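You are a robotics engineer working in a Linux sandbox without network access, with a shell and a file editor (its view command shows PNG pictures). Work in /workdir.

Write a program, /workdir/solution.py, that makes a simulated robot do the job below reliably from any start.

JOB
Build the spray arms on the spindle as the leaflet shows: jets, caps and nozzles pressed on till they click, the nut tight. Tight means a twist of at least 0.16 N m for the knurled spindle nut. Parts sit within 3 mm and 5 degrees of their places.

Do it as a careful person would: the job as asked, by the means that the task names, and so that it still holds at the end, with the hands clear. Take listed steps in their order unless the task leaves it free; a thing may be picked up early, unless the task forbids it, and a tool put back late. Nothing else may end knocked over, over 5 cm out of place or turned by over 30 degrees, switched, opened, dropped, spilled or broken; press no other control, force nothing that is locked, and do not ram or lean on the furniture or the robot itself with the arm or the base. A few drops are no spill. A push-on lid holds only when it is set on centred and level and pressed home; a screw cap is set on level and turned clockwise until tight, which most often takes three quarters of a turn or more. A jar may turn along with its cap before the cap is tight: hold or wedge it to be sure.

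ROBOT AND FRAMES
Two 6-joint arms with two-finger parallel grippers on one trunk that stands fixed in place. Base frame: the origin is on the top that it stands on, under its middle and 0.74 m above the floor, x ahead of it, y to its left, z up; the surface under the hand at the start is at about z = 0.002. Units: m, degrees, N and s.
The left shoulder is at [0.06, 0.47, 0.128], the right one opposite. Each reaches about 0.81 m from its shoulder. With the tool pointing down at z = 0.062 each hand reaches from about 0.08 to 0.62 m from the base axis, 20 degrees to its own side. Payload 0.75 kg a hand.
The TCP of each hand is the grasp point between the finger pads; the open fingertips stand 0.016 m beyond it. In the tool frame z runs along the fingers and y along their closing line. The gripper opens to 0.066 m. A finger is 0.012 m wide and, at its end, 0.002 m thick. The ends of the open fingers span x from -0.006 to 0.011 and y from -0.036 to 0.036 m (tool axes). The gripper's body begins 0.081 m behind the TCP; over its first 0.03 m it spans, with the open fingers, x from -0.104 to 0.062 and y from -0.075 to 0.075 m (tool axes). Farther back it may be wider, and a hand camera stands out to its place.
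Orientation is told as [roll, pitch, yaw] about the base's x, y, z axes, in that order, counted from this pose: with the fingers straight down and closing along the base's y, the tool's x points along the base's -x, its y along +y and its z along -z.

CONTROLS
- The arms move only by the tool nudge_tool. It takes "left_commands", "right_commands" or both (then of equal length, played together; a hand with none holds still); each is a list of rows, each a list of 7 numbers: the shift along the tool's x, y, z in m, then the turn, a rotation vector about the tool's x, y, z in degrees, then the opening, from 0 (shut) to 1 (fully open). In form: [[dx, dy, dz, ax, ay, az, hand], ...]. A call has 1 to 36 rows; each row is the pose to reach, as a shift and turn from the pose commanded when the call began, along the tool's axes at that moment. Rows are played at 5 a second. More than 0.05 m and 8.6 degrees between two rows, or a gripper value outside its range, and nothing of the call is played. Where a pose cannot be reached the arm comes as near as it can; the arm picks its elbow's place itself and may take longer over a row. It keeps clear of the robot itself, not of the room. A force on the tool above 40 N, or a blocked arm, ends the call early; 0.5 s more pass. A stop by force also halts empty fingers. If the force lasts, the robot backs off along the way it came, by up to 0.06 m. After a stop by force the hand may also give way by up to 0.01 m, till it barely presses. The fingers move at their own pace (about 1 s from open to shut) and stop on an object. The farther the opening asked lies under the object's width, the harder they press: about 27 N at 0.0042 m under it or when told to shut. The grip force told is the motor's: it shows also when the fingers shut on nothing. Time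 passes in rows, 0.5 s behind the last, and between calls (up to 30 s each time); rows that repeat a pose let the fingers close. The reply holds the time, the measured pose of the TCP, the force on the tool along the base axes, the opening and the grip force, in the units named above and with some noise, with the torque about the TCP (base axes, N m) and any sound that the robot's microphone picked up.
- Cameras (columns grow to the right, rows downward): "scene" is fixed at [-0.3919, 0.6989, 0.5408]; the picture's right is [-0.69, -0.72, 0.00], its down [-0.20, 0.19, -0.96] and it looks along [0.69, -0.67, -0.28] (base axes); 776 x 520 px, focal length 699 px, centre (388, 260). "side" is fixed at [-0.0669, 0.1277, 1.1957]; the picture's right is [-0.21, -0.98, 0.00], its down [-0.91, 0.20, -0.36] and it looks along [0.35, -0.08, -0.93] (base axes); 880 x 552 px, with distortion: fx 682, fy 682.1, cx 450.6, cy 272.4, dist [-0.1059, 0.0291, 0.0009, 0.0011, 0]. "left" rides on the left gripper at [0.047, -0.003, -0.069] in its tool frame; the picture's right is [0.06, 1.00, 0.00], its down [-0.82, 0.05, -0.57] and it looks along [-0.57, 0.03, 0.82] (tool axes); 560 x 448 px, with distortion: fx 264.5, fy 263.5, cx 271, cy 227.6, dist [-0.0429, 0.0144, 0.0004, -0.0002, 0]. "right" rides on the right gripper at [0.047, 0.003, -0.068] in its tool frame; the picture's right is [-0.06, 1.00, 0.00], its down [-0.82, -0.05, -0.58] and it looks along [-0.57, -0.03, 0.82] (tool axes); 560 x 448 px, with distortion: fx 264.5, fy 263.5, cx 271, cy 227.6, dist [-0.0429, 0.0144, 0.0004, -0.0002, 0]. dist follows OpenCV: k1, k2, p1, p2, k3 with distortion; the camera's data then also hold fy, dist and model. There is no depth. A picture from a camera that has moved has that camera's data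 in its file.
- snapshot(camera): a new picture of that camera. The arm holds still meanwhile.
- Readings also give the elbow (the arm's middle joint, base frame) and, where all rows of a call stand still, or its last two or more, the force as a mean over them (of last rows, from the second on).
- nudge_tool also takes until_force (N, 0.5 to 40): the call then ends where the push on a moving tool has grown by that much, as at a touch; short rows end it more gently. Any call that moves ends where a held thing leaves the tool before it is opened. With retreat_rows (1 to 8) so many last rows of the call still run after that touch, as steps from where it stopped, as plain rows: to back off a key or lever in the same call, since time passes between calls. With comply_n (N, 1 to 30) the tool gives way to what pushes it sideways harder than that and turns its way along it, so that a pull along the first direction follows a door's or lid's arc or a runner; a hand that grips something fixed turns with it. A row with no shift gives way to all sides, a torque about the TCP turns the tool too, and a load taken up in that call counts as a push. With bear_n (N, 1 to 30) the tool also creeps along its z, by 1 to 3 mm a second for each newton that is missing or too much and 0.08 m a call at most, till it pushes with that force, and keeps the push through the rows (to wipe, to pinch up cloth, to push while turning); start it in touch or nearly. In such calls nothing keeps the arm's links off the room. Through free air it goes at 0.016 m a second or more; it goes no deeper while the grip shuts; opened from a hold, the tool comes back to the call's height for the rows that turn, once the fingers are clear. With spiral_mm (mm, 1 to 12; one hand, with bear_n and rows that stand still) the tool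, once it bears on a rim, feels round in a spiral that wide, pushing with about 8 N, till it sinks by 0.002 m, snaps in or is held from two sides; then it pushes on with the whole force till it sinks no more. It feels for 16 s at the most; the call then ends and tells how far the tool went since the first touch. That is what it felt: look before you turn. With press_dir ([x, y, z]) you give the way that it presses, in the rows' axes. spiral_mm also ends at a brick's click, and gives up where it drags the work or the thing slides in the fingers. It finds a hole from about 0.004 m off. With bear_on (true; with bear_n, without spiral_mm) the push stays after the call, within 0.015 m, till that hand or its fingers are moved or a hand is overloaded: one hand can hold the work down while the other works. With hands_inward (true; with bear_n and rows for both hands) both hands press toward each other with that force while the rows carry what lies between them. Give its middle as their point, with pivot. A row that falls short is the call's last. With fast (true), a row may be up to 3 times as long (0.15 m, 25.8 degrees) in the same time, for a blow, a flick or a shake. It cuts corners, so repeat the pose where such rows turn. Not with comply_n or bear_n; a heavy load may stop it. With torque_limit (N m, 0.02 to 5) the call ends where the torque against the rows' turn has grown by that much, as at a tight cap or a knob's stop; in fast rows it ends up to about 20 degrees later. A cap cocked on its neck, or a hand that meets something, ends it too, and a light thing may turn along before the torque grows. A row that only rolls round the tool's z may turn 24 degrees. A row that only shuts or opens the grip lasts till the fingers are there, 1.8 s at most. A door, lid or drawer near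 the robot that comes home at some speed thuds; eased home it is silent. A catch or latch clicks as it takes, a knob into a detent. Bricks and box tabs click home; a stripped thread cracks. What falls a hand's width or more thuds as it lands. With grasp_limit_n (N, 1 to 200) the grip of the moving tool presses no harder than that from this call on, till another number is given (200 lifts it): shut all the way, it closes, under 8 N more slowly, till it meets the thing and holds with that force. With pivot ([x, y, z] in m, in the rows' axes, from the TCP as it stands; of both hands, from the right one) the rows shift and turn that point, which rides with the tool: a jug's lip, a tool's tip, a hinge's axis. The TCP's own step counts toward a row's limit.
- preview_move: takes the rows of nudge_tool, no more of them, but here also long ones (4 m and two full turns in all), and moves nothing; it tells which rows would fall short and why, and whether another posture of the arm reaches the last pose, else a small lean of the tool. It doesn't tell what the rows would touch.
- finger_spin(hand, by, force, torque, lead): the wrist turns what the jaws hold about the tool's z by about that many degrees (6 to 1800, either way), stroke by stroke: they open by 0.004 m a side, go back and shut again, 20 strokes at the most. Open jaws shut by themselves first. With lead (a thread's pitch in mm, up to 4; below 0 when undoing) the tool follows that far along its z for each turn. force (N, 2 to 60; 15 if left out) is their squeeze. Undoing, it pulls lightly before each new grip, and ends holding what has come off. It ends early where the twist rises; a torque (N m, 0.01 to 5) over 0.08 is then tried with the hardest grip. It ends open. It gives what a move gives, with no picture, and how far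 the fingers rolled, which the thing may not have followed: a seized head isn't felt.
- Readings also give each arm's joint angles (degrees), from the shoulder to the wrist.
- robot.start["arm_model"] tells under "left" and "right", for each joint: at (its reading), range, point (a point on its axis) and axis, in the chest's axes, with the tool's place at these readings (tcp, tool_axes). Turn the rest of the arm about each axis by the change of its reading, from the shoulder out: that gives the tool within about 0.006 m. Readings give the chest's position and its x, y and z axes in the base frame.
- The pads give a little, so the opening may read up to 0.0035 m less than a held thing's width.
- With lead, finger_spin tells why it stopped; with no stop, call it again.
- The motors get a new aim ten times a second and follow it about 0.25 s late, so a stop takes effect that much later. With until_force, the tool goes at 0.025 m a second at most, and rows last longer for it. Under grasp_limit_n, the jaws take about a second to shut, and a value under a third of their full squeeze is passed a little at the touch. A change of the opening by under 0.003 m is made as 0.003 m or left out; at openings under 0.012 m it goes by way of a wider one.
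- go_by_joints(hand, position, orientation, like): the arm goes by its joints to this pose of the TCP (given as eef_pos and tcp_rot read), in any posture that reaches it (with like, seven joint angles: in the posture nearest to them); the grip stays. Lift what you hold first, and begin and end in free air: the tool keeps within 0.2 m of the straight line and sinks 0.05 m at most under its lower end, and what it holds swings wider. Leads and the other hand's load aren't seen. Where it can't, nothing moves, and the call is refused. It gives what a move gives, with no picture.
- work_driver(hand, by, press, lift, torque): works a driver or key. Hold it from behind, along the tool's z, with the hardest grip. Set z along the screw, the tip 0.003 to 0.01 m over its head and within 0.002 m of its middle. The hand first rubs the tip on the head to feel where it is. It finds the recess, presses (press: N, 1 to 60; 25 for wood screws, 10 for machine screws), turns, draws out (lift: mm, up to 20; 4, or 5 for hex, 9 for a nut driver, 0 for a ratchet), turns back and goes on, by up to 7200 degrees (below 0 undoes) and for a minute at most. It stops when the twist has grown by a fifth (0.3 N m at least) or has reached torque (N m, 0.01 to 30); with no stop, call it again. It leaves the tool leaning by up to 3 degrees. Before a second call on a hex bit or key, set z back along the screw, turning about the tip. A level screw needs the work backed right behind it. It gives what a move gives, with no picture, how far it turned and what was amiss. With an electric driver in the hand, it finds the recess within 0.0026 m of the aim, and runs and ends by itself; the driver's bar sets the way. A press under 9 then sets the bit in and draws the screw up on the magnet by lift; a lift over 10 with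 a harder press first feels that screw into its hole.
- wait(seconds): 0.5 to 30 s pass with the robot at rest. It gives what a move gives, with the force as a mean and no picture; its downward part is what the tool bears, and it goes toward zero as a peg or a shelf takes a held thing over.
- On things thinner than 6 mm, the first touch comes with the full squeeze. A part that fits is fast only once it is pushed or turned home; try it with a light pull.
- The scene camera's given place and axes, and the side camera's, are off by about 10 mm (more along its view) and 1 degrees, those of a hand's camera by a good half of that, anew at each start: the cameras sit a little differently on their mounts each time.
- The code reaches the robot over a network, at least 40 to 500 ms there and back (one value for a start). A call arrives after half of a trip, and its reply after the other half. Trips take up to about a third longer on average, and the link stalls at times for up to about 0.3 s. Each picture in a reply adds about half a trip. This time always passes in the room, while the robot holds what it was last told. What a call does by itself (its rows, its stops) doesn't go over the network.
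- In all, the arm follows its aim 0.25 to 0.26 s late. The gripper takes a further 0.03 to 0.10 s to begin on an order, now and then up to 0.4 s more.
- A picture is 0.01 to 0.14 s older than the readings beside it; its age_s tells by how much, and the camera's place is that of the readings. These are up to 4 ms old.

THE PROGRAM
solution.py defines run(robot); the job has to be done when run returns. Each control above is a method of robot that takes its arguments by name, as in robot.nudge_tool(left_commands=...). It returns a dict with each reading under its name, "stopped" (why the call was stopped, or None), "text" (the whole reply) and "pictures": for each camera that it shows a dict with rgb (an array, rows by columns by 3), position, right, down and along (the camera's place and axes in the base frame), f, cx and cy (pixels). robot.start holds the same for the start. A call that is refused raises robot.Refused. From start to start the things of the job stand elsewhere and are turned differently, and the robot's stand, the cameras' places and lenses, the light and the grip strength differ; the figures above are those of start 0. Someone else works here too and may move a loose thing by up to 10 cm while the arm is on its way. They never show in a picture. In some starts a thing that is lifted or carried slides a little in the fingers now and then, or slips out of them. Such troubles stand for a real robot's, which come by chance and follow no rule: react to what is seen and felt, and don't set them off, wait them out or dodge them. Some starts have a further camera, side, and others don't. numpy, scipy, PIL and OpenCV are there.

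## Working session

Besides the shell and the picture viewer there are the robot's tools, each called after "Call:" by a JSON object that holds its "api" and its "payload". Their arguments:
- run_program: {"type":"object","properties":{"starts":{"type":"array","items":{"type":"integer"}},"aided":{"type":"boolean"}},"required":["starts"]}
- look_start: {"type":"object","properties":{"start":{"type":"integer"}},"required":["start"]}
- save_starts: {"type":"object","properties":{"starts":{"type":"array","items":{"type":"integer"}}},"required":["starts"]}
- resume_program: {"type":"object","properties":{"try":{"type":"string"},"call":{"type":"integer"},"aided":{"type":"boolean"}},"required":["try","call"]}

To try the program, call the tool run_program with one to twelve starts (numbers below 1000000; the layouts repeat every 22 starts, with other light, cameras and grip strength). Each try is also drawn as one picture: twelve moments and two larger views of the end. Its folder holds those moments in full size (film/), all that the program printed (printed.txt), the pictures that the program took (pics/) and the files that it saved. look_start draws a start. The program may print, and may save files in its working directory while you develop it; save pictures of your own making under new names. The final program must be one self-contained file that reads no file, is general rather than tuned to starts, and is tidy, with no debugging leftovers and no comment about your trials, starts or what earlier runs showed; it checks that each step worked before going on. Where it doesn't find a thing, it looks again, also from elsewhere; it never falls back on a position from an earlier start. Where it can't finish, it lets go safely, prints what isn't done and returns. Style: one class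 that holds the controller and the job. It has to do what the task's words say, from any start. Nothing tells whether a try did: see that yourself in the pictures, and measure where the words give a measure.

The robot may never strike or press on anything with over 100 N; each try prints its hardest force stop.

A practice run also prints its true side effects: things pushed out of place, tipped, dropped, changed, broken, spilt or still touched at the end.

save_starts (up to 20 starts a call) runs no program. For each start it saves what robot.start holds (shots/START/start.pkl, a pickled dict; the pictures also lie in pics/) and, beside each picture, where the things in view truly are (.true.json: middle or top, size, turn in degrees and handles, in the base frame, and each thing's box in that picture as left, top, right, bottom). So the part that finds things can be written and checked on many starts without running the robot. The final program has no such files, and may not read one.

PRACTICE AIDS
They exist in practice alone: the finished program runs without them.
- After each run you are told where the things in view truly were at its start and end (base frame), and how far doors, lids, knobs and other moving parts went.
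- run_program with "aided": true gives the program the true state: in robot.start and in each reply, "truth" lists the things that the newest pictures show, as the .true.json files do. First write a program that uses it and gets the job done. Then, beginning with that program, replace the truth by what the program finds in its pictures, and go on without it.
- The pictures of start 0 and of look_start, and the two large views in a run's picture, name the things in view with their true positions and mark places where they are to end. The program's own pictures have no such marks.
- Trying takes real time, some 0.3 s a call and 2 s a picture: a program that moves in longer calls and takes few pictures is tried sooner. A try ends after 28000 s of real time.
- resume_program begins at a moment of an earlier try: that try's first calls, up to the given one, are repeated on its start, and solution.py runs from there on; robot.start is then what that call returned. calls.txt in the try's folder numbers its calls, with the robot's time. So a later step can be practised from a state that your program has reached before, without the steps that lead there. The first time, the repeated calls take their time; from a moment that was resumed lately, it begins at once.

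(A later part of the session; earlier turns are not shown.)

```bash
cd /workdir && sed -n 371,730p src/9_job.py
```

```text
            if all(hand_gap(points, tool, 2 * part.kind.radius + 16 * MM) < 10 * MM for tool in tools):
                self.relocate(part)
            elif flat_distance(middle(part), self.shoulder) > 0.68 and not self.plan_grip(part):
                self.call_helper(part)

    # ------------------------------------------------------------ building

    def on_spindle(self, height, yaw=0.0):
        return self.stand.place @ pose(height * UP, turn(yaw * UP))

    def mounted(self, kind):
        return next(item for item in self.stack if item.kind is kind)

    def thread(self, kind):
        """Slide a part down the spindle onto the stack."""
        seat = seat_height(len(self.stack))
        self.fetch(kind)
        tools = {yaw: self.holding_at(self.on_spindle(SPINDLE_TOP + 30 * MM, yaw)) for yaw in (kind.yaw, kind.yaw - np.pi)}
        ways = [(2 * abs(heading(tool)) + abs(heading(tool) - heading(self.tool)), yaw) for yaw, tool in tools.items() if self.reaches(tool)]
        if not ways:
            raise Trouble(f"the {kind.name} sits too slanted in the fingers")
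        yaw = min(ways)[1]
        self.travel(self.holding_at(self.on_spindle(SPINDLE_TOP + 20 * MM, yaw)))
        for height, within in ((11 * MM, 2 * MM), (5 * MM, 0.9 * MM)):
            self.check_grip(self.look())
            self.settle(self.holding_at(self.on_spindle(SPINDLE_TOP + height, yaw)), within)
        tips_over_foot = self.tips[2] - (self.tool @ self.held.place)[2, 3]
        lowest = max(seat + 3 * MM, SPINDLE_TOP - 83 * MM - tips_over_foot)
        for height in [height for height in (SPINDLE_TOP - 8 * MM, SHAFT_TOP - 9 * MM) if height > lowest] + [lowest]:
            self.move(self.holding_at(self.on_spindle(height, yaw)), pace=8 * MM)
            debug("  down", ((self.tool @ self.held.place)[:3, 3] - self.on_spindle(height)[:3, 3]) / MM, self.reading("ft_force"))
            if (self.tool @ self.held.place)[2, 3] > height + 5 * MM:
                raise Trouble(f"the {kind.name} catches on the spindle")
        part = self.let_go(13 * MM)
        self.lost_at = middle(part)
        self.move(lifted(self.tool, SPINDLE_TOP + 20 * MM - self.tips[2]), pace=20 * MM)
        for side in (0, 50, -50):
            if side:
                self.travel(hand_pose(self.on_spindle(SPINDLE_TOP + 25 * MM)[:3, 3], side * DEG))
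            place, share = fit_shape([self.look()], kind.shape, self.on_spindle(seat, yaw),
                                     doubts(0.7, 0.7, 2, yaw=3 if kind.stubs else 0.01), (5, 3, 2, 1.5), self.fixed + self.stack)
            debug("  on spindle", share, (place[:3, 3] - self.on_spindle(seat)[:3, 3]) / MM, heading(place) / DEG)
            if share > 0.4 and place[2, 3] < seat + 4 * MM:
                part.place = self.on_spindle(seat, heading(place) - heading(self.stand.place))
                self.stack.append(part)
                return
        raise Trouble(f"the {kind.name} is not on its seat")

    def track(self, arm, view, load=None):
        """Follow a mounted arm's turn in a view, with the stub at load pressed on; returns its exact place."""
        covers = [self.stand] + [item for item in self.stack if item is not arm]
        start, doubt = (arm.place, doubts(0.6, 0.6, 0.4, 0.3, 1)) if load is None else (pressed(arm, load), doubts(0.6, 0.6, 0.4, 1, 1))
        for span in (12 * DEG, 90 * DEG):
            place, share = fit_shape([view], arm.shape, swing_shape(view, arm.shape, start, span, covers), doubt, (2.5, 2, 1.5), covers)
            debug("  track", share, place)
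            if share > (0.55 if span < 45 * DEG else 0.35):
                arm.place = pose(arm.place[:3, 3], turn(heading(place) * UP))
                return place
        raise Trouble(f"the {arm.kind.name} is not to be seen on the spindle")

    def skew(self, arm):
        """By how much a mounted arm is turned from the leaflet's direction."""
        return wrapped(heading(arm.place) - heading(self.stand.place) - arm.kind.yaw, np.pi)

    def fit_out(self, arm, fittings):
        vars(arm).update(vars(thing(arm.kind, arm.place, fitted_shape(arm.kind, fittings))), fittings=fittings)

    def lower(self, goal, point, depth):
        """Lower the hand through a pose, a point of it true to its line, and on by depth or more; True if something holds it up."""
        joints, target = self.joints_for(goal), carry(goal, point)
        joints[1] += 11 * MM / self.slopes(TIPS)[2, 1]
        self.settle(self.true_pose(joints), 3 * MM)
        self.slacken()
        self.trim(point, target, 0.45 * MM)
        debug("  miss", self.miss(point, target) / MM)
        held_up = self.sink(carry(self.tool, point)[2] - target[2] + depth)
        for _ in range(12):
            debug("  sink", (carry(self.tool, point) - target) / MM, held_up, self.reading("ft_force")[2])
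            if held_up or carry(self.tool, point)[2] < target[2] - depth - 9 * MM:
                break
            held_up = self.sink(2 * MM)
        return held_up

    def work_in(self, point, level):
        """Wiggle while a point of the tool is held up above a level."""
        for angle in (0.4, 0.55):
            if carry(self.tool, point)[2] > level:
                self.wiggle(angle * DEG)
                debug("  wiggle", (carry(self.tool, point)[2] - level) / MM)

    def bear_till_click(self, most, travel):
        """Push harder step by step, up to a force and a travel, then ease off; True if it clicked."""
        clicks, line = self.clicks, self.tool
        for force in range(6, most + 1, 4):
            going = self.bear(line, force) and self.tips[2] > carry(line, TIPS)[2] - travel
            debug("  bear", force, self.tips / MM, self.reading("ft_force")[2], self.clicks - clicks)
            if self.clicks > clicks or not going:
                break
        self.bear(line, -2)
        return self.clicks > clicks

    def over_stub(self, arm, y, quarter, top=None):
        """The place of a part with its foot on a stub's top, leaning as the arm will under it, and turned by quarter."""
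        top = carry(arm.place, [0, y, arm.kind.stub_top]) if top is None else top
        return pose(top, pressed(arm, y)[:3, :3] @ turn(quarter * UP))

    def way_to_press(self, arm, y, tool_for, opening):
        """How to turn the hand from an arm's direction for a press: if there is room, so that the fingers close along the arm."""
        ways = [(quarter, tool_for(lifted(self.over_stub(arm, y, quarter), -10 * MM))) for quarter in np.array([0, 90, 180, -90]) * DEG]
        choices = [(4 * abs(np.sin(quarter)) + abs(heading(tool) - 10 * DEG), tool, quarter) for quarter, tool in ways]
        best = self.best_choice(choices, opening, arm)
        if not best:
            raise Trouble(f"there is no room for the hand over the {arm.kind.name}")
        return best[2]

    def seen_on_stub(self, arm, y):
        """How far aside from a stub's top, how deep below it and how much tilted the held part is seen to be."""
        view = self.look()
        self.check_grip(view)
        place = inverse(self.track(arm, view, y) @ pose([0, y, arm.kind.stub_top])) @ self.tool @ self.held.place
        debug("  on stub", place[:3, 3] / MM, tilt(place) / DEG)
        return np.hypot(*place[:2, 3]), -place[2, 3], tilt(place)

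    def set_on_stub(self, arm, y):
        """Lower the held part onto a stub, till it is seen to have gone over it."""
        quarter, clicks, aside = self.way_to_press(arm, y, self.holding_at, self.width + 7 * MM), self.clicks, pose([12 * MM, 0, 16 * MM])
        debug("press", self.held.kind.name, y / MM, quarter / DEG)
        self.travel(self.holding_at(self.over_stub(arm, y, quarter) @ aside))
        for _ in range(6):
            view = self.look()
            self.expect_straight(view)
            place, share = fit_shape([view], arm.kind.stubs[y], self.track(arm, view), doubts(0.4, 0.4, 0.05), (2, 1.5, 1.5))
            top, loaded = (carry(frame, [0, y, arm.kind.stub_top])[2] for frame in (arm.place, pressed(arm, y)))
            goal = self.over_stub(arm, y, quarter, [*carry(place, [0, y, arm.kind.stub_top])[:2], top])
            debug("  stub", share, carry(place, [0, y, arm.kind.stub_top]) / MM, top / MM)
            foot = self.held.place[:3, 3]
            if self.lower(self.holding_at(goal), foot, top - loaded + 3 * MM) and self.clicks == clicks:
                self.work_in(foot, loaded - 2.5 * MM)
                off, depth, lean = self.seen_on_stub(arm, y)
                if lean < 9 * DEG and off < (2.5 if depth > 2.5 * MM else 1.2) * MM:
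                    return
            if self.clicks > clicks:
                return
            debug("  MISSED")
            self.move(lifted(self.tool, 20 * MM), self.holding_at(goal @ aside), pace=8 * MM)
        raise Trouble(f"the {self.held.kind.name} does not go onto its stub")

    def press(self, arm_kind, y):
        """Press the leaflet's part onto a stub of an arm till it clicks."""
        arm, kind = self.mounted(arm_kind), arm_kind.fittings[y]
        if y not in arm.fittings:
            if abs(self.skew(arm)) > 7 * DEG:
                self.align(arm_kind, 4 * DEG)
            self.fetch(kind)
            clicks = self.clicks
            self.set_on_stub(arm, y)
            clicked = self.clicks > clicks or self.bear_till_click(26, 4.5 * MM)
            if not clicked:
                off, depth, lean = self.seen_on_stub(arm, y)
                if off > 2.5 * MM or depth < 1 * MM or lean > 10 * DEG:
                    raise Trouble(f"the {kind.name} jams on its stub")
            self.let_go(7 * MM)
            self.fit_out(arm, {**arm.fittings, y: kind})
            self.move(lifted(self.tool, 35 * MM), pace=12 * MM)
            if clicked:
                return
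        if not any(self.press_on_top(arm, y) for _ in range(3)):
            self.faults.append(f"a {kind.name} has not been heard to click")

    def press_on_top(self, arm, y):
        """Press a part that sits on its stub home with the shut fingers; True if it clicked."""
        kind, self.opening = arm.fittings[y], 0

        def tool_for(place):
            return place @ hand_pose((kind.height - 4 * MM) * UP)

        quarter = self.way_to_press(arm, y, tool_for, 0)
        self.travel(tool_for(self.over_stub(arm, y, quarter) @ pose([12 * MM, 0, 18 * MM])))
        view = self.look()
        place, share = fit_shape([view], kind.shape, self.track(arm, view) @ pose([0, y, arm.kind.bar.z1 + 3 * MM]),
                                 doubts(0.4, 0.4, 2.5, tilt=2), (5, 3, 2, 1.5))
        debug("top", kind.name, y / MM, quarter / DEG, share, colour_share([view], kind, place), (inverse(arm.place) @ place)[:3, 3] / MM, place)
        if share < 0.3 or colour_share([view], kind, place) < 0.2:
            self.fit_out(arm, {other: part for other, part in arm.fittings.items() if other != y})
            self.lost_at = place[:3, 3]
            raise Trouble(f"the {kind.name} has come off its stub")
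        clicks, top = self.clicks, carry(place, kind.height * UP)
        if self.lower(self.over_stub(arm, y, quarter, top) @ hand_pose(0 * UP), TIPS, abs(y) * arm.kind.sag) and self.clicks == clicks:
            self.bear_till_click(34, 7 * MM)
        self.move(lifted(self.tool, 25 * MM), pace=12 * MM)
        return self.clicks > clicks

    def align(self, kind, within=1.8 * DEG):
        """Turn an arm to the leaflet's direction, with the fingers astride it."""
        arm, width = self.mounted(kind), 2 * kind.bar.a

        def astride(side, quarter, turned):
            place = arm.place @ pose(rotation=turn(-turned * UP))
            return hand_pose(carry(place, [0, side * 0.68 * kind.bar.b, 0.4 * kind.bar.z1]), heading(place) + quarter)

        for _ in range(5):
            self.opening = FULL_OPENING
            self.travel(hand_pose(carry(self.stand.place, [-0.02, 0, SPINDLE_TOP + 50 * MM])))
            self.track(arm, self.look())
            error = self.skew(arm)
            debug("align", kind.name, error / DEG)
            if abs(error) < within:
                return
            error = np.clip(error, -30 * DEG, 30 * DEG)
            ways = [(side, quarter) for side in (-1, 1) for quarter in (-np.pi / 2, np.pi / 2) if self.reaches(astride(side, quarter, error))]
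            best = self.best_choice([(0, astride(*way, 0), way) for way in ways], width + 14 * MM, arm)
            if not best:
                break
            _, tool, way = best
            self.opening = width + 14 * MM
            self.travel(lifted(tool, 40 * MM))
            self.settle(tool)
            self.set_fingers(width + 1.5 * MM)
            self.move(*[astride(*way, turned) for turned in np.linspace(0, error, int(abs(error) / (8 * DEG)) + 2)[1:]], pace=4 * MM)
            self.slacken()
            self.trim(TIPS, carry(astride(*way, error), TIPS), 1 * MM)
            self.set_fingers(width + 14 * MM)
            arm.place = arm.place @ pose(rotation=turn(-error * UP))
            self.move(lifted(self.tool, 40 * MM), pace=12 * MM)
        raise Trouble(f"the {kind.name} is not in line")

    def set_nut(self):
        """Set the nut level on the thread and start it."""
        self.fetch(NUT)
        self.travel(self.holding_at(self.on_spindle(SPINDLE_TOP + 15 * MM)))
        self.expect_straight(self.look())
        foot = self.held.place[:3, 3]
        held_up = self.lower(self.holding_at(self.on_spindle(SPINDLE_TOP)), foot, 3 * MM)
        self.work_in(foot, SPINDLE_TOP - 3 * MM)
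        if not held_up or carry(self.tool, foot)[2] > SPINDLE_TOP - 2.5 * MM:
            raise Trouble("the spindle nut does not go onto the thread")
        self.roll(165 * DEG, 15 * DEG, torque_limit=0.22)
        self.relax()
        self.stack.append(self.let_go(12 * MM))

    def grip_nut(self):
        """Wind the wrist back and take the nut on the spindle anew; returns its height."""
        nut = self.stack[-1]
        self.opening = 2 * NUT.radius + 12 * MM
        if flat_distance(self.tips, middle(nut)) > 10 * MM:
            self.travel(lifted(self.grip_pose(nut, 0.0, 0.0), 30 * MM))
        for angle in (-150, -90, -150):
            self.roll(angle * DEG, 22 * DEG)
            place, share = fit_shape([self.look()], NUT.shape, self.on_spindle(nut.place[2, 3]), doubts(1, 1, 2), (6, 4, 2, 1.5))
            debug("  nut", share, place)
            if share > 0.4:
                nut.place = place
                self.settle(self.grip_pose(nut, heading(self.tool), 0.0), 1 * MM, 2 * MM)
                self.set_fingers(0)
                return place[2, 3]
        self.lost_at = middle(self.stack.pop())
        raise Trouble("the spindle nut is not to be seen on the spindle")

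    def twist_tight(self):
        """Twist on in small steps; True if the nut takes a firm twist twice running."""
        self.relax()
        firm = 0
        while self.aim[5] < 168 * DEG and firm < 2:
            self.roll(self.aim[5] + 3 * DEG, 5 * DEG)
            firm = firm + 1 if self.reading("torque")[2] > 0.36 else 0
            debug("  twist", self.joints[5] / DEG, (self.aim[5] - self.joints[5]) / DEG, self.reading("torque")[2])
        return firm == 2

    def take_nut_off(self):
        self.note(self.robot.finger_spin(hand=self.side, by=-720, force=25, lead=-1.25))
        self.opening = 0
        self.relax()
        self.set_fingers(0)
        nut = self.stack.pop()
        nut.place = nut.gripped = centred_in_fingers(NUT, inverse(self.tool) @ nut.place)
        self.held = nut

    def screw_nut(self):
        """Turn the nut on, stroke by stroke, till it stands on the shaft's shoulder and takes the twist."""
        if self.missing(NUT) or self.stack[-1].kind is not NUT:
            self.set_nut()
        heights = []
        for _ in range(16):
            heights.append(self.grip_nut())
            low = heights[-1] < max(SHAFT_TOP + 3 * MM, heights[0] - 4 * MM)
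            if not low and len(heights) > 3 and heights[-4] - heights[-1] < 1 * MM:
                self.take_nut_off()
                raise Trouble("the spindle nut does not run down the thread")
            free = self.roll(150 * DEG, (9 if low else 20) * DEG, torque_limit=0.18) and self.reading("torque")[2] < 0.2
            debug("  stroke", free, self.joints[5] / DEG, self.reading("torque")[2])
            tight = low and not free and self.twist_tight()
            self.relax()
            self.set_fingers(2 * NUT.radius + 12 * MM)
            if tight:
                self.move(lifted(self.tool, 45 * MM), pace=15 * MM)
                return
        raise Trouble("the spindle nut does not get tight")

    # ------------------------------------------------------------ the job

    def steps(self):
        """The leaflet's steps, each with its name."""
        steps = [("find the stand and the parts", self.find_all), ("make room for the arms", self.make_room)]
        for kind in STACK:
            steps.append((f"put a {kind.name} on the spindle", partial(self.thread, kind)))
            if kind.stubs:
                steps += [(f"press a {part.name} onto the {kind.name}", partial(self.press, kind, y)) for y, part in kind.fittings.items()]
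        steps.append(("screw the nut tight", self.screw_nut))
        return steps + [(f"line up the {kind.name}", partial(self.align, kind)) for kind in (WASH_ARM, RINSE_ARM)]

    def back_off(self):
        """Get the hand up and empty."""
        self.relax()
        if self.held and not self.grips():
            self.lost_at, self.held = self.tips, None
        if not self.held:
            self.set_fingers(min(self.width + 10 * MM, FULL_OPENING))
        by_spindle = self.stand is not None and flat_distance(self.tips, self.stand.place[:3, 3]) < 30 * MM
        self.move(self.at_level(self.tool, max(self.tips[2] + 30 * MM, by_spindle * (SPINDLE_TOP + 45 * MM))), pace=12 * MM)
        if self.held:
            self.set_down()

    def attempt(self, step, tries=8):
        """Do a step, backing off and trying again after a trouble; True if it worked."""
        for tried in range(tries):
            try:
                if tried:
                    self.back_off()
                step()
                return True
            except (Trouble, self.robot.Refused) as trouble:
                print(f"Trouble: {trouble}")
                debug("TROUBLE", trouble)
                if isinstance(trouble, Hopeless):
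                    break
        return False

    def withdraw(self):
        if self.held:
            self.back_off()
        if self.stand:
            self.travel(hand_pose(self.shoulder + [0.22, 0, 0.13]))

    def build(self):
        self.relax()
        steps = self.steps()
        while steps and self.attempt(steps[0][1]):
            steps.pop(0)
        self.attempt(self.withdraw, 3)
        left = self.faults + [name for name, _ in steps]
        print("Not done: " + "; ".join(left) if left else "The spray arms are built.")


def run(robot):
    Builder(robot, "right").build()
```

```bash
cd /workdir && for s in 50 53 58 62; do echo "=== $s"; grep -n -B14 -A14 "STOP" runs/034_start$s/debug.txt | cut -c1-170 | head -90; done
```

```text
=== 50
413-645 top rinse nozzle -100.00 0.00 0.82 0.70 [-0.67 -99.31 17.26] (454.5 -238.7 129.3 yaw 90.7 tilt 3.0)
414-646     settle [0.56 -0.67 0.37]
415-652   miss [-0.25 0.30]
416-653   sink [0.31 0.13 -1.38] False 0.60
417-654   sink [0.32 0.24 -1.38] False 6.00
418-655   sink [0.49 0.31 -1.47] False 6.20
419-656   sink [0.86 -0.61 -2.08] True 8.60
420-657   bear 6 [457.23 -238.46 143.68] 7.00 0
421-658   bear 10 [457.33 -238.58 143.40] 14.80 0
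422-659   bear 14 [457.53 -238.58 143.20] 20.90 0
423-660   bear 18 [458.05 -238.58 142.62] 25.20 0
424-661   bear 22 [458.37 -238.66 142.12] 34.40 0
425-662   bear 26 [458.07 -238.86 142.22] 32.90 0
426-663   bear 30 [458.06 -239.19 142.04] 39.00 0
427:664 STOP stopped in row 2 (right hand): the force on the tool passed its limit at 40 N (the readings are from after the stop); the commanded pose is now the measured 
428-665   bear 34 [457.26 -238.79 141.84] 0.00 1
429-668 pick rinse nozzle (228.9 -451.7 -0.4 yaw -0.1 tilt 10.0) 0.00 0.00 30.00
430-671   seen 0.94 (229.1 -451.0 0.3 yaw -0.1 tilt 10.2)
431-672     settle [0.52 -0.74 0.39]
432-674   seen 0.96 (228.5 -451.0 1.4 yaw -0.1 tilt 10.7)
433-675     settle [0.71 0.26 0.35]
434-677   seen 0.90 (228.2 -451.0 1.3 yaw -0.1 tilt 11.0)
435-677   at grip [-0.03 0.21 1.81]
436-680   gripped 0.93 [3.04 0.66 21.73] [9.91 0.04 -56.43] [0.21 -0.04 0.09]
437-683   held 0.93 [3.06 0.62 21.88] [9.68 0.08 -56.47] 13.40
438-683 set down (410.0 -470.0 0.5 yaw 0.0 tilt 0.1) (416.7 -470.6 21.6 yaw -0.0 tilt 170.3)
439-685     settle [0.32 0.32 -0.80]
440-690   left 0.95 (411.0 -471.1 0.2 yaw -0.0 tilt 0.1)
441-690 pick rinse nozzle (411.0 -471.1 0.2 yaw -0.0 tilt 0.1) 0.00 0.00 30.00
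=== 53
391-630     settle [0.76 0.03 -0.23]
392-634   miss [0.05 0.14]
393-635   sink [0.62 0.34 -3.99] False 2.60
394-636   sink [0.66 0.31 -4.16] False 2.10
395-637   sink [0.76 0.31 -4.26] False 3.80
396-638   sink [0.95 0.31 -4.36] False 8.20
397-639   sink [2.35 -0.13 -5.52] False 7.70
398-640   sink [2.55 0.07 -5.72] True 13.40
399-641   bear 6 [442.38 -237.49 141.74] 7.30 0
400-642   bear 10 [442.67 -237.59 140.94] 14.30 0
401-643   bear 14 [442.87 -237.40 140.54] 19.60 0
402-644   bear 18 [443.40 -237.20 140.44] 22.50 0
403-645   bear 22 [443.50 -237.00 140.04] 32.50 0
404-646   bear 26 [443.54 -236.90 139.54] 36.40 0
405:647 STOP stopped in row 3 (right hand): the force on the tool passed its limit at 40 N (the readings are from after the stop); the commanded pose is now the measured 
406-648   bear 30 [444.11 -237.13 140.98] 3.10 0
407-653   track 0.65 (339.6 -238.1 112.1 yaw 90.8 tilt 0.2)
408-653 top rinse nozzle -100.00 0.00 0.42 0.90 [0.36 -99.61 16.83] (439.4 -236.6 128.8 yaw 90.8 tilt 1.1)
409-654     settle [-1.01 -1.06 0.00]
410-656   miss [-0.07 0.27]
411-657   sink [0.37 0.23 -2.71] False 2.60
412-658   sink [0.70 -0.04 -4.65] False -0.60
413-659   sink [0.75 -0.24 -4.65] False 3.40
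414-660   sink [0.86 -0.04 -5.05] False 3.10
415-661   sink [0.96 0.06 -5.05] True 8.50
416-662   bear 6 [440.36 -236.68 140.51] 7.90 0
417-663   bear 10 [440.79 -236.25 140.18] 17.60 0
418-664   bear 14 [440.53 -236.06 138.68] 21.30 1
419-666 pick rinse nozzle (385.9 -514.3 -0.5 yaw 0.0 tilt 0.5) 0.00 0.00 30.00
--
547-836 top rinse nozzle 55.00 0.00 0.91 0.78 [0.38 55.39 19.75] (284.5 -234.8 131.7 yaw 86.7 tilt 0.8)
548-837     settle [1.06 -1.29 -0.66]
549-840   miss [0.02 0.01]
550-841   sink [-0.68 -0.18 -1.77] False -0.80
551-842   sink [-0.85 0.08 -2.67] False 3.30
552-843   sink [-1.33 0.15 -3.86] False 4.00
553-844   sink [-1.11 0.42 -4.03] True 7.40
554-845   bear 6 [283.27 -234.14 144.91] 13.10 0
555-846   bear 10 [283.22 -234.13 144.83] 15.70 0
556-847   bear 14 [282.98 -234.13 144.61] 17.90 0
557-848   bear 18 [280.76 -233.69 143.61] 22.90 0
558-849   bear 22 [280.09 -233.59 142.51] 23.80 0
559-850   bear 26 [280.08 -233.38 142.31] 32.10 0
560-851   bear 30 [280.22 -233.28 142.03] 36.60 0
561:852 STOP stopped in row 3 (right hand): the force on the tool passed its limit at 40 N (the readings are from after the stop); the commanded pose is now the measured 
562-853   bear 34 [280.27 -233.24 143.31] 1.30 0
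563-858   track 0.66 (340.0 -237.8 111.8 yaw 85.7 tilt 0.4)
564-858 top rinse nozzle 55.00 0.00 0.45 0.76 [0.68 54.91 16.66] (285.1 -233.6 128.7 yaw 85.7 tilt 2.7)
565-859     settle [0.44 -0.84 0.07]
566-862   miss [0.00 0.23]
567-863   sink [0.72 -0.10 -0.80] False 1.60
568-864   sink [0.37 0.34 -2.06] False 2.00
569-865   sink [0.54 0.50 -2.25] False 6.10
570-866   sink [0.97 0.61 -2.53] True 9.20
571-867   bear 6 [287.12 -232.44 143.29] 12.50 0
572-868   bear 10 [287.22 -232.58 143.02] 11.50 0
573-869   bear 14 [287.59 -233.09 142.63] 18.70 0
574-870   bear 18 [288.05 -232.96 141.50] 22.10 1
575-872 pick thrust washer (418.1 -415.8 -0.3 yaw -0.2 tilt 3.3) 0.00 0.00 46.00
=== 58
518-808     settle [0.93 -0.45 0.08]
519-810   miss [0.10 0.04]
520-811   sink [0.61 -0.40 -1.45] False 0.70
521-812   sink [0.65 -0.41 -2.60] False -0.80
522-813   sink [0.76 -0.07 -2.80] False 4.10
523-814   sink [0.93 0.14 -2.97] False 4.90
524-815   sink [1.02 0.39 -3.07] True 7.50
525-816   bear 6 [386.61 -224.28 145.03] 8.60 0
526-817   bear 10 [386.71 -224.28 144.93] 14.20 0
527-818   bear 14 [387.21 -224.46 144.43] 14.90 0
528-819   bear 18 [388.14 -224.51 143.89] 20.80 0
529-820   bear 22 [388.70 -224.62 143.34] 23.30 0
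530-821   bear 26 [389.01 -225.00 143.14] 31.90 0
531-822   bear 30 [388.88 -224.89 142.96] 38.00 0
532:823 STOP stopped in row 2 (right hand): the force on the tool passed its limit at 40 N (the readings are from after the stop); the commanded pose is now the measured 
533-824   bear 34 [387.87 -224.63 143.87] -3.40 0
534-829   track 0.65 (329.4 -223.3 111.5 yaw 88.6 tilt 0.6)
535-829 top rinse nozzle -55.00 0.00 0.82 0.95 [0.39 -54.63 17.02] (384.6 -224.5 129.0 yaw 88.6 tilt 4.3)
536-830     settle [-0.29 0.07 0.67]
537-831   miss [-0.20 -0.22]
538-832   sink [0.82 0.64 -0.41] False 3.40
539-833   sink [0.89 0.39 -2.31] False 1.00
540-834   sink [1.00 0.39 -2.41] False 5.20
541-835   sink [1.19 0.79 -2.70] True 5.60
542-836   bear 6 [386.94 -223.59 143.57] 10.30 0
543-837   bear 10 [387.38 -223.49 143.24] 14.20 0
544-838   bear 14 [388.00 -223.53 142.71] 16.10 0
545-839   bear 18 [388.24 -223.50 142.19] 24.30 0
546-840   bear 22 [387.61 -223.60 141.71] 24.50 0
=== 62
507-793   track 0.61 (336.5 -230.4 112.2 yaw 96.0 tilt 0.3)
508-793 top rinse nozzle -55.00 0.00 0.53 0.90 [0.13 -54.40 19.51] (391.1 -224.7 131.5 yaw 96.0 tilt 2.0)
509-794     settle [-0.68 0.45 -0.20]
510-799   miss [0.12 -0.37]
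511-800   sink [0.17 0.32 -2.19] False -1.80
512-801   sink [0.27 0.32 -2.19] False 3.20
513-802   sink [0.31 0.39 -2.35] False 2.90
514-803   sink [0.41 0.39 -2.55] True 6.20
515-804   bear 6 [392.14 -223.98 146.15] 10.10 0
516-805   bear 10 [394.00 -225.18 144.75] 11.70 0
517-806   bear 14 [394.10 -225.38 144.45] 17.90 0
518-807   bear 18 [394.50 -225.37 143.95] 20.30 0
519-808   bear 22 [394.89 -225.37 143.65] 27.40 0
520-809   bear 26 [394.89 -225.37 143.55] 34.60 0
521:810 STOP stopped in row 3 (right hand): the force on the tool passed its limit at 40 N (the readings are from after the stop); the commanded pose is now the measured 
522-811   bear 30 [394.49 -225.34 144.34] -0.10 0
523-816   track 0.60 (336.7 -230.3 112.1 yaw 96.8 tilt 0.5)
524-816 top rinse nozzle -55.00 0.00 0.87 0.95 [-0.01 -54.51 19.20] (391.1 -224.1 131.2 yaw 96.7 tilt 5.9)
525-817     settle [0.33 -0.26 0.08]
526-824   miss [1.08 0.14]
527-825   sink [-0.89 0.03 -1.89] False 2.90
528-826   sink [-0.78 -0.02 -3.72] False 1.30
529-827   sink [-0.68 -0.02 -3.72] False 4.60
530-828   sink [-0.51 0.05 -3.90] False 5.50
531-829   sink [-0.44 0.05 -4.09] True 8.50
532-830   bear 6 [392.60 -223.66 144.25] 10.60 0
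533-831   bear 10 [392.70 -223.66 144.25] 15.70 0
534-832   bear 14 [393.13 -223.59 143.95] 20.10 0
535-833   bear 18 [393.47 -223.38 143.32] 21.20 0
```

```bash
cd /workdir && for d in runs/034_*; do echo "== $d"; cat $d/printed.txt | cut -c1-200; done; cat exp.py; cat devstate.py
```

```text
== runs/034_start44
Trouble: the wash jet is no longer where it was
Trouble: the rinse nozzle has shifted in the fingers
The spray arms are built.
== runs/034_start46
The spray arms are built.
== runs/034_start50
The spray arms are built.
== runs/034_start52
Trouble: the bearing ring catches on the spindle
The spray arms are built.
== runs/034_start53
Trouble: the rinse arm is not to be seen on the spindle
The spray arms are built.
== runs/034_start55
Trouble: the fingers missed the spacer sleeve
Trouble: the spacer sleeve is out of reach
Trouble: the spacer sleeve is out of reach
Trouble: the spacer sleeve is no longer where it was
Trouble: the spacer sleeve is out of reach
Trouble: the spacer sleeve is out of reach
Trouble: the spacer sleeve is out of reach
Trouble: the spacer sleeve is out of reach
Not done: put a spacer sleeve on the spindle; put a bearing ring on the spindle; put a rinse arm on the spindle; press a rinse nozzle onto the rinse arm; press a rinse nozzle onto the rinse arm; press
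== runs/034_start58
Trouble: the drive jet is no longer where it was
Trouble: the rinse nozzle has shifted in the fingers
Trouble: the spindle nut has shifted in the fingers
The spray arms are built.
== runs/034_start60
Trouble: the wash arm catches on the spindle
Trouble: the wash arm catches on the spindle
Trouble: the wash arm catches on the spindle
The spray arms are built.
== runs/034_start61
Trouble: the wash arm has slipped out of the fingers
Trouble: the wash jet has shifted in the fingers
The spray arms are built.
== runs/034_start62
Trouble: the hand does not get to its place
Trouble: the rinse nozzle has shifted in the fingers
The spray arms are built.
== runs/034_start63
Trouble: the flushing cap has shifted in the fingers
Trouble: the drive jet is no longer where it was
The spray arms are built.
== runs/034_start64
The spray arms are built.
import numpy as np, devstate
def tr(c,b,kind):
    T=b.reply.get('truth',[]); t=[t for t in T if t['name']=='rinse arm']
    return 'y%s t%s'%(t[0]['yaw'],t[0]['tilt']) if t else ''
def capture(c,b,arm_kind,y,yaw,offsets,sag=2):
    MM,DEG,UP,carry,pose,turn=c.MM,c.DEG,c.UP,c.carry,c.pose,c.turn
    arm,kind=b.mounted(arm_kind),arm_kind.fittings[y]
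    if not b.held: b.fetch(kind)
    def frame():
        out=arm.place[:3,1]*np.sign(y); R=turn((c.wrapped(c.heading(arm.place),np.pi/2)+yaw*DEG)*UP)
        return out,R@[-1,0,0],turn(np.cross(UP,out)*sag*DEG)@R
    stub=carry(arm.place,[0,y,arm_kind.stub_top]); z0=stub[2]; O,X,R=frame()
    b.travel(b.holding_at(pose(stub+25*MM*UP-25*MM*X,R)))
    for k,(do,dx) in enumerate(offsets):
        b.move(b.holding_at(pose(stub+14*MM*UP-25*MM*X,R)),pace=10*MM)
        v=b.look(); b.check_grip(v)
        if not b.sits_straight():
            c.debug('TRY not straight'); b.set_down(); return capture(c,b,arm_kind,y,yaw,offsets[k:],sag)
        stub=b.find_stub(arm,y,v); zs=stub[2]-z0; stub[2]=z0; yaw0=c.heading(arm.place); O,X,R=frame()
        t=stub+dx*MM*X+do*MM*O
        q=b.joints_for(b.holding_at(pose(t,R))); q[1]+=11*MM/b.slopes(c.TIPS)[2,1]
        b.settle(b.true_pose(q),2*MM)
        p=b.held.place[:3,3]; b.slacken(); log=[]
        def rec(tag=''):
            e=carry(b.tool,p)-stub
            log.append(tag+'(%.1f %.1f %.1f|%.2f %s)'%(e@O/MM,e@X/MM,e[2]/MM,(b.aim[1]-b.joints[1]-b.friction_band(b.joints)[1,1])/DEG,tr(c,b,kind)))
            return e
        b.trim(p,t,.45*MM); m=b.miss(p,stub); log.append('m(%.1f %.1f)'%(-m@O[:2]/MM,-m@X[:2]/MM))
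        held=b.sink(carry(b.tool,p)[2]-z0+5*MM); e=rec()
        while not held and e[2]>-11*MM: held=b.sink(2*MM); e=rec()
        if held:
            a=b.aim.copy()
            for amp in(.4,.55):
                b.play([a+amp*DEG*np.r_[0,0,0,np.cos(w),np.sin(w),0] for w in np.arange(9)*60*DEG]+[a]); e=rec('W')
                if e[2]<-(4.5*MM+.035*abs(y)): break
        v=b.look(); b.check_grip(v); pl=b.track(arm,v); s=carry(b.tool,b.held.place[:3,3])-carry(pl,[0,y,arm_kind.stub_top])
        c.debug('TRY',y/MM,do,dx,'zs',zs/MM,' '.join(log),'SEEN',[s@O/MM,s@X/MM,s[2]/MM],'turn',(c.heading(pl)-yaw0)/DEG,'pivot',b.held.place[0,2]/DEG)
        if k>=len(offsets)-3 and held and b.sits_straight() and e[2]<-(1.5*MM+.035*abs(y)):
            ck=b.bear_till_click(); c.debug('TRY pressed',ck[0],tr(c,b,kind))
            if ck[0]:
                b.let_go(7*MM); f={**arm.fittings,y:kind}
                vars(arm).update(vars(c.thing(arm_kind,arm.place,c.fitted_shape(arm_kind,f))),fittings=f)
                b.move(c.lifted(b.tool,25*MM),pace=12*MM); b.look(); return
        b.move(c.lifted(b.tool,20*MM),pace=6*MM)
def go(c,r):
    b,e=devstate.load(c,r,'/workdir/runs/025_start8/states/15_833.pkl')
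    for y,yaw in((-100,90),(100,90),(-55,-90),(55,-90)):
        capture(c,b,c.RINSE_ARM,y*c.MM,yaw,[(.4,0),(1.3,0),(-.5,0),(.4,.9),(.4,-.9)]+[(.4,0)]*3)
import pickle,io
def dump(core,b,path,**extra):
    names={id(k):k.name for k in core.KINDS+[core.STAND]}
    class P(pickle.Pickler):
        def persistent_id(s,o): return names.get(id(o))
    st={k:v for k,v in vars(b).items() if k not in('robot','reply','helper')}
    with open(path,'wb') as f: P(f).dump((st,extra))
def load(core,robot,path):
    K={k.name:k for k in core.KINDS+[core.STAND]}
    class U(pickle.Unpickler):
        def persistent_load(s,n): return K[n]
    st,extra=U(open(path,'rb')).load()
    b=core.Builder.__new__(core.Builder); vars(b).update(getattr(core,'DEFAULTS',{})); vars(b).update(st); b.robot=robot; b.reply=robot.start; b.helper=None
    if 'side' not in st: b.side,b.shoulder='right',core.SHOULDERS['right']; b.base=b.base@core.pose(b.shoulder)
    return b,extra
def hook(core,r,folder):
    """dump the state at each step's start"""
    import os; os.makedirs(folder,exist_ok=True)
    att=core.Builder.attempt; count=[0]
    def attempt(b,step,*a,**k):
        dump(core,b,f'{folder}/{count[0]:02d}_{r.n-1}.pkl',step=count[0]); count[0]+=1
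        return att(b,step,*a,**k)
    core.Builder.attempt=attempt; return count
def trace(core,r):
    """record every play and look"""
    import sys
    f=open('trace.pkl','wb'); g=open('looks.pkl','wb'); play,look=core.Builder.play,core.Builder.look
    def p(b,*a,**k):
        try: return play(b,*a,**k)
        finally: pickle.dump(dict(n=r.n-1,fn=sys._getframe(1).f_code.co_name,aim=b.aim,joints=b.joints,band=b.friction_band(b.joints),tips=b.tips,force=b.reading('ft_force')),f); f.flush()
    def T(p): return None if p is None else (p.kind.name,p.place.copy(),dict((y,k.name) for y,k in p.fittings.items()))
    def l(b,*a,**k):
        v=look(b,*a,**k); fr=sys._getframe(1); loc=fr.f_locals
        pickle.dump(dict(n=r.n,side=b.side,fn=fr.f_code.co_name,joints=v.joints,width=v.width,camera=v.camera,mount=b.mount,tool=b.tool,lens=v.lens,dist=v.dist,held=T(b.held),part=T(loc['part']) if 'part' in loc else None,y=loc.get('y'),stack=[T(p) for p in b.stack],stand=b.stand and b.stand.place,cal=(b.base,b.offsets,b.flex)),g); g.flush()
        return v
    core.Builder.play,core.Builder.look=p,l
def stream(path):
    out=[]
    with open(path,'rb') as f:
        while True:
            try: x=pickle.load(f)
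            except Exception: return out
            out+=x if isinstance(x,list) else [x]
```

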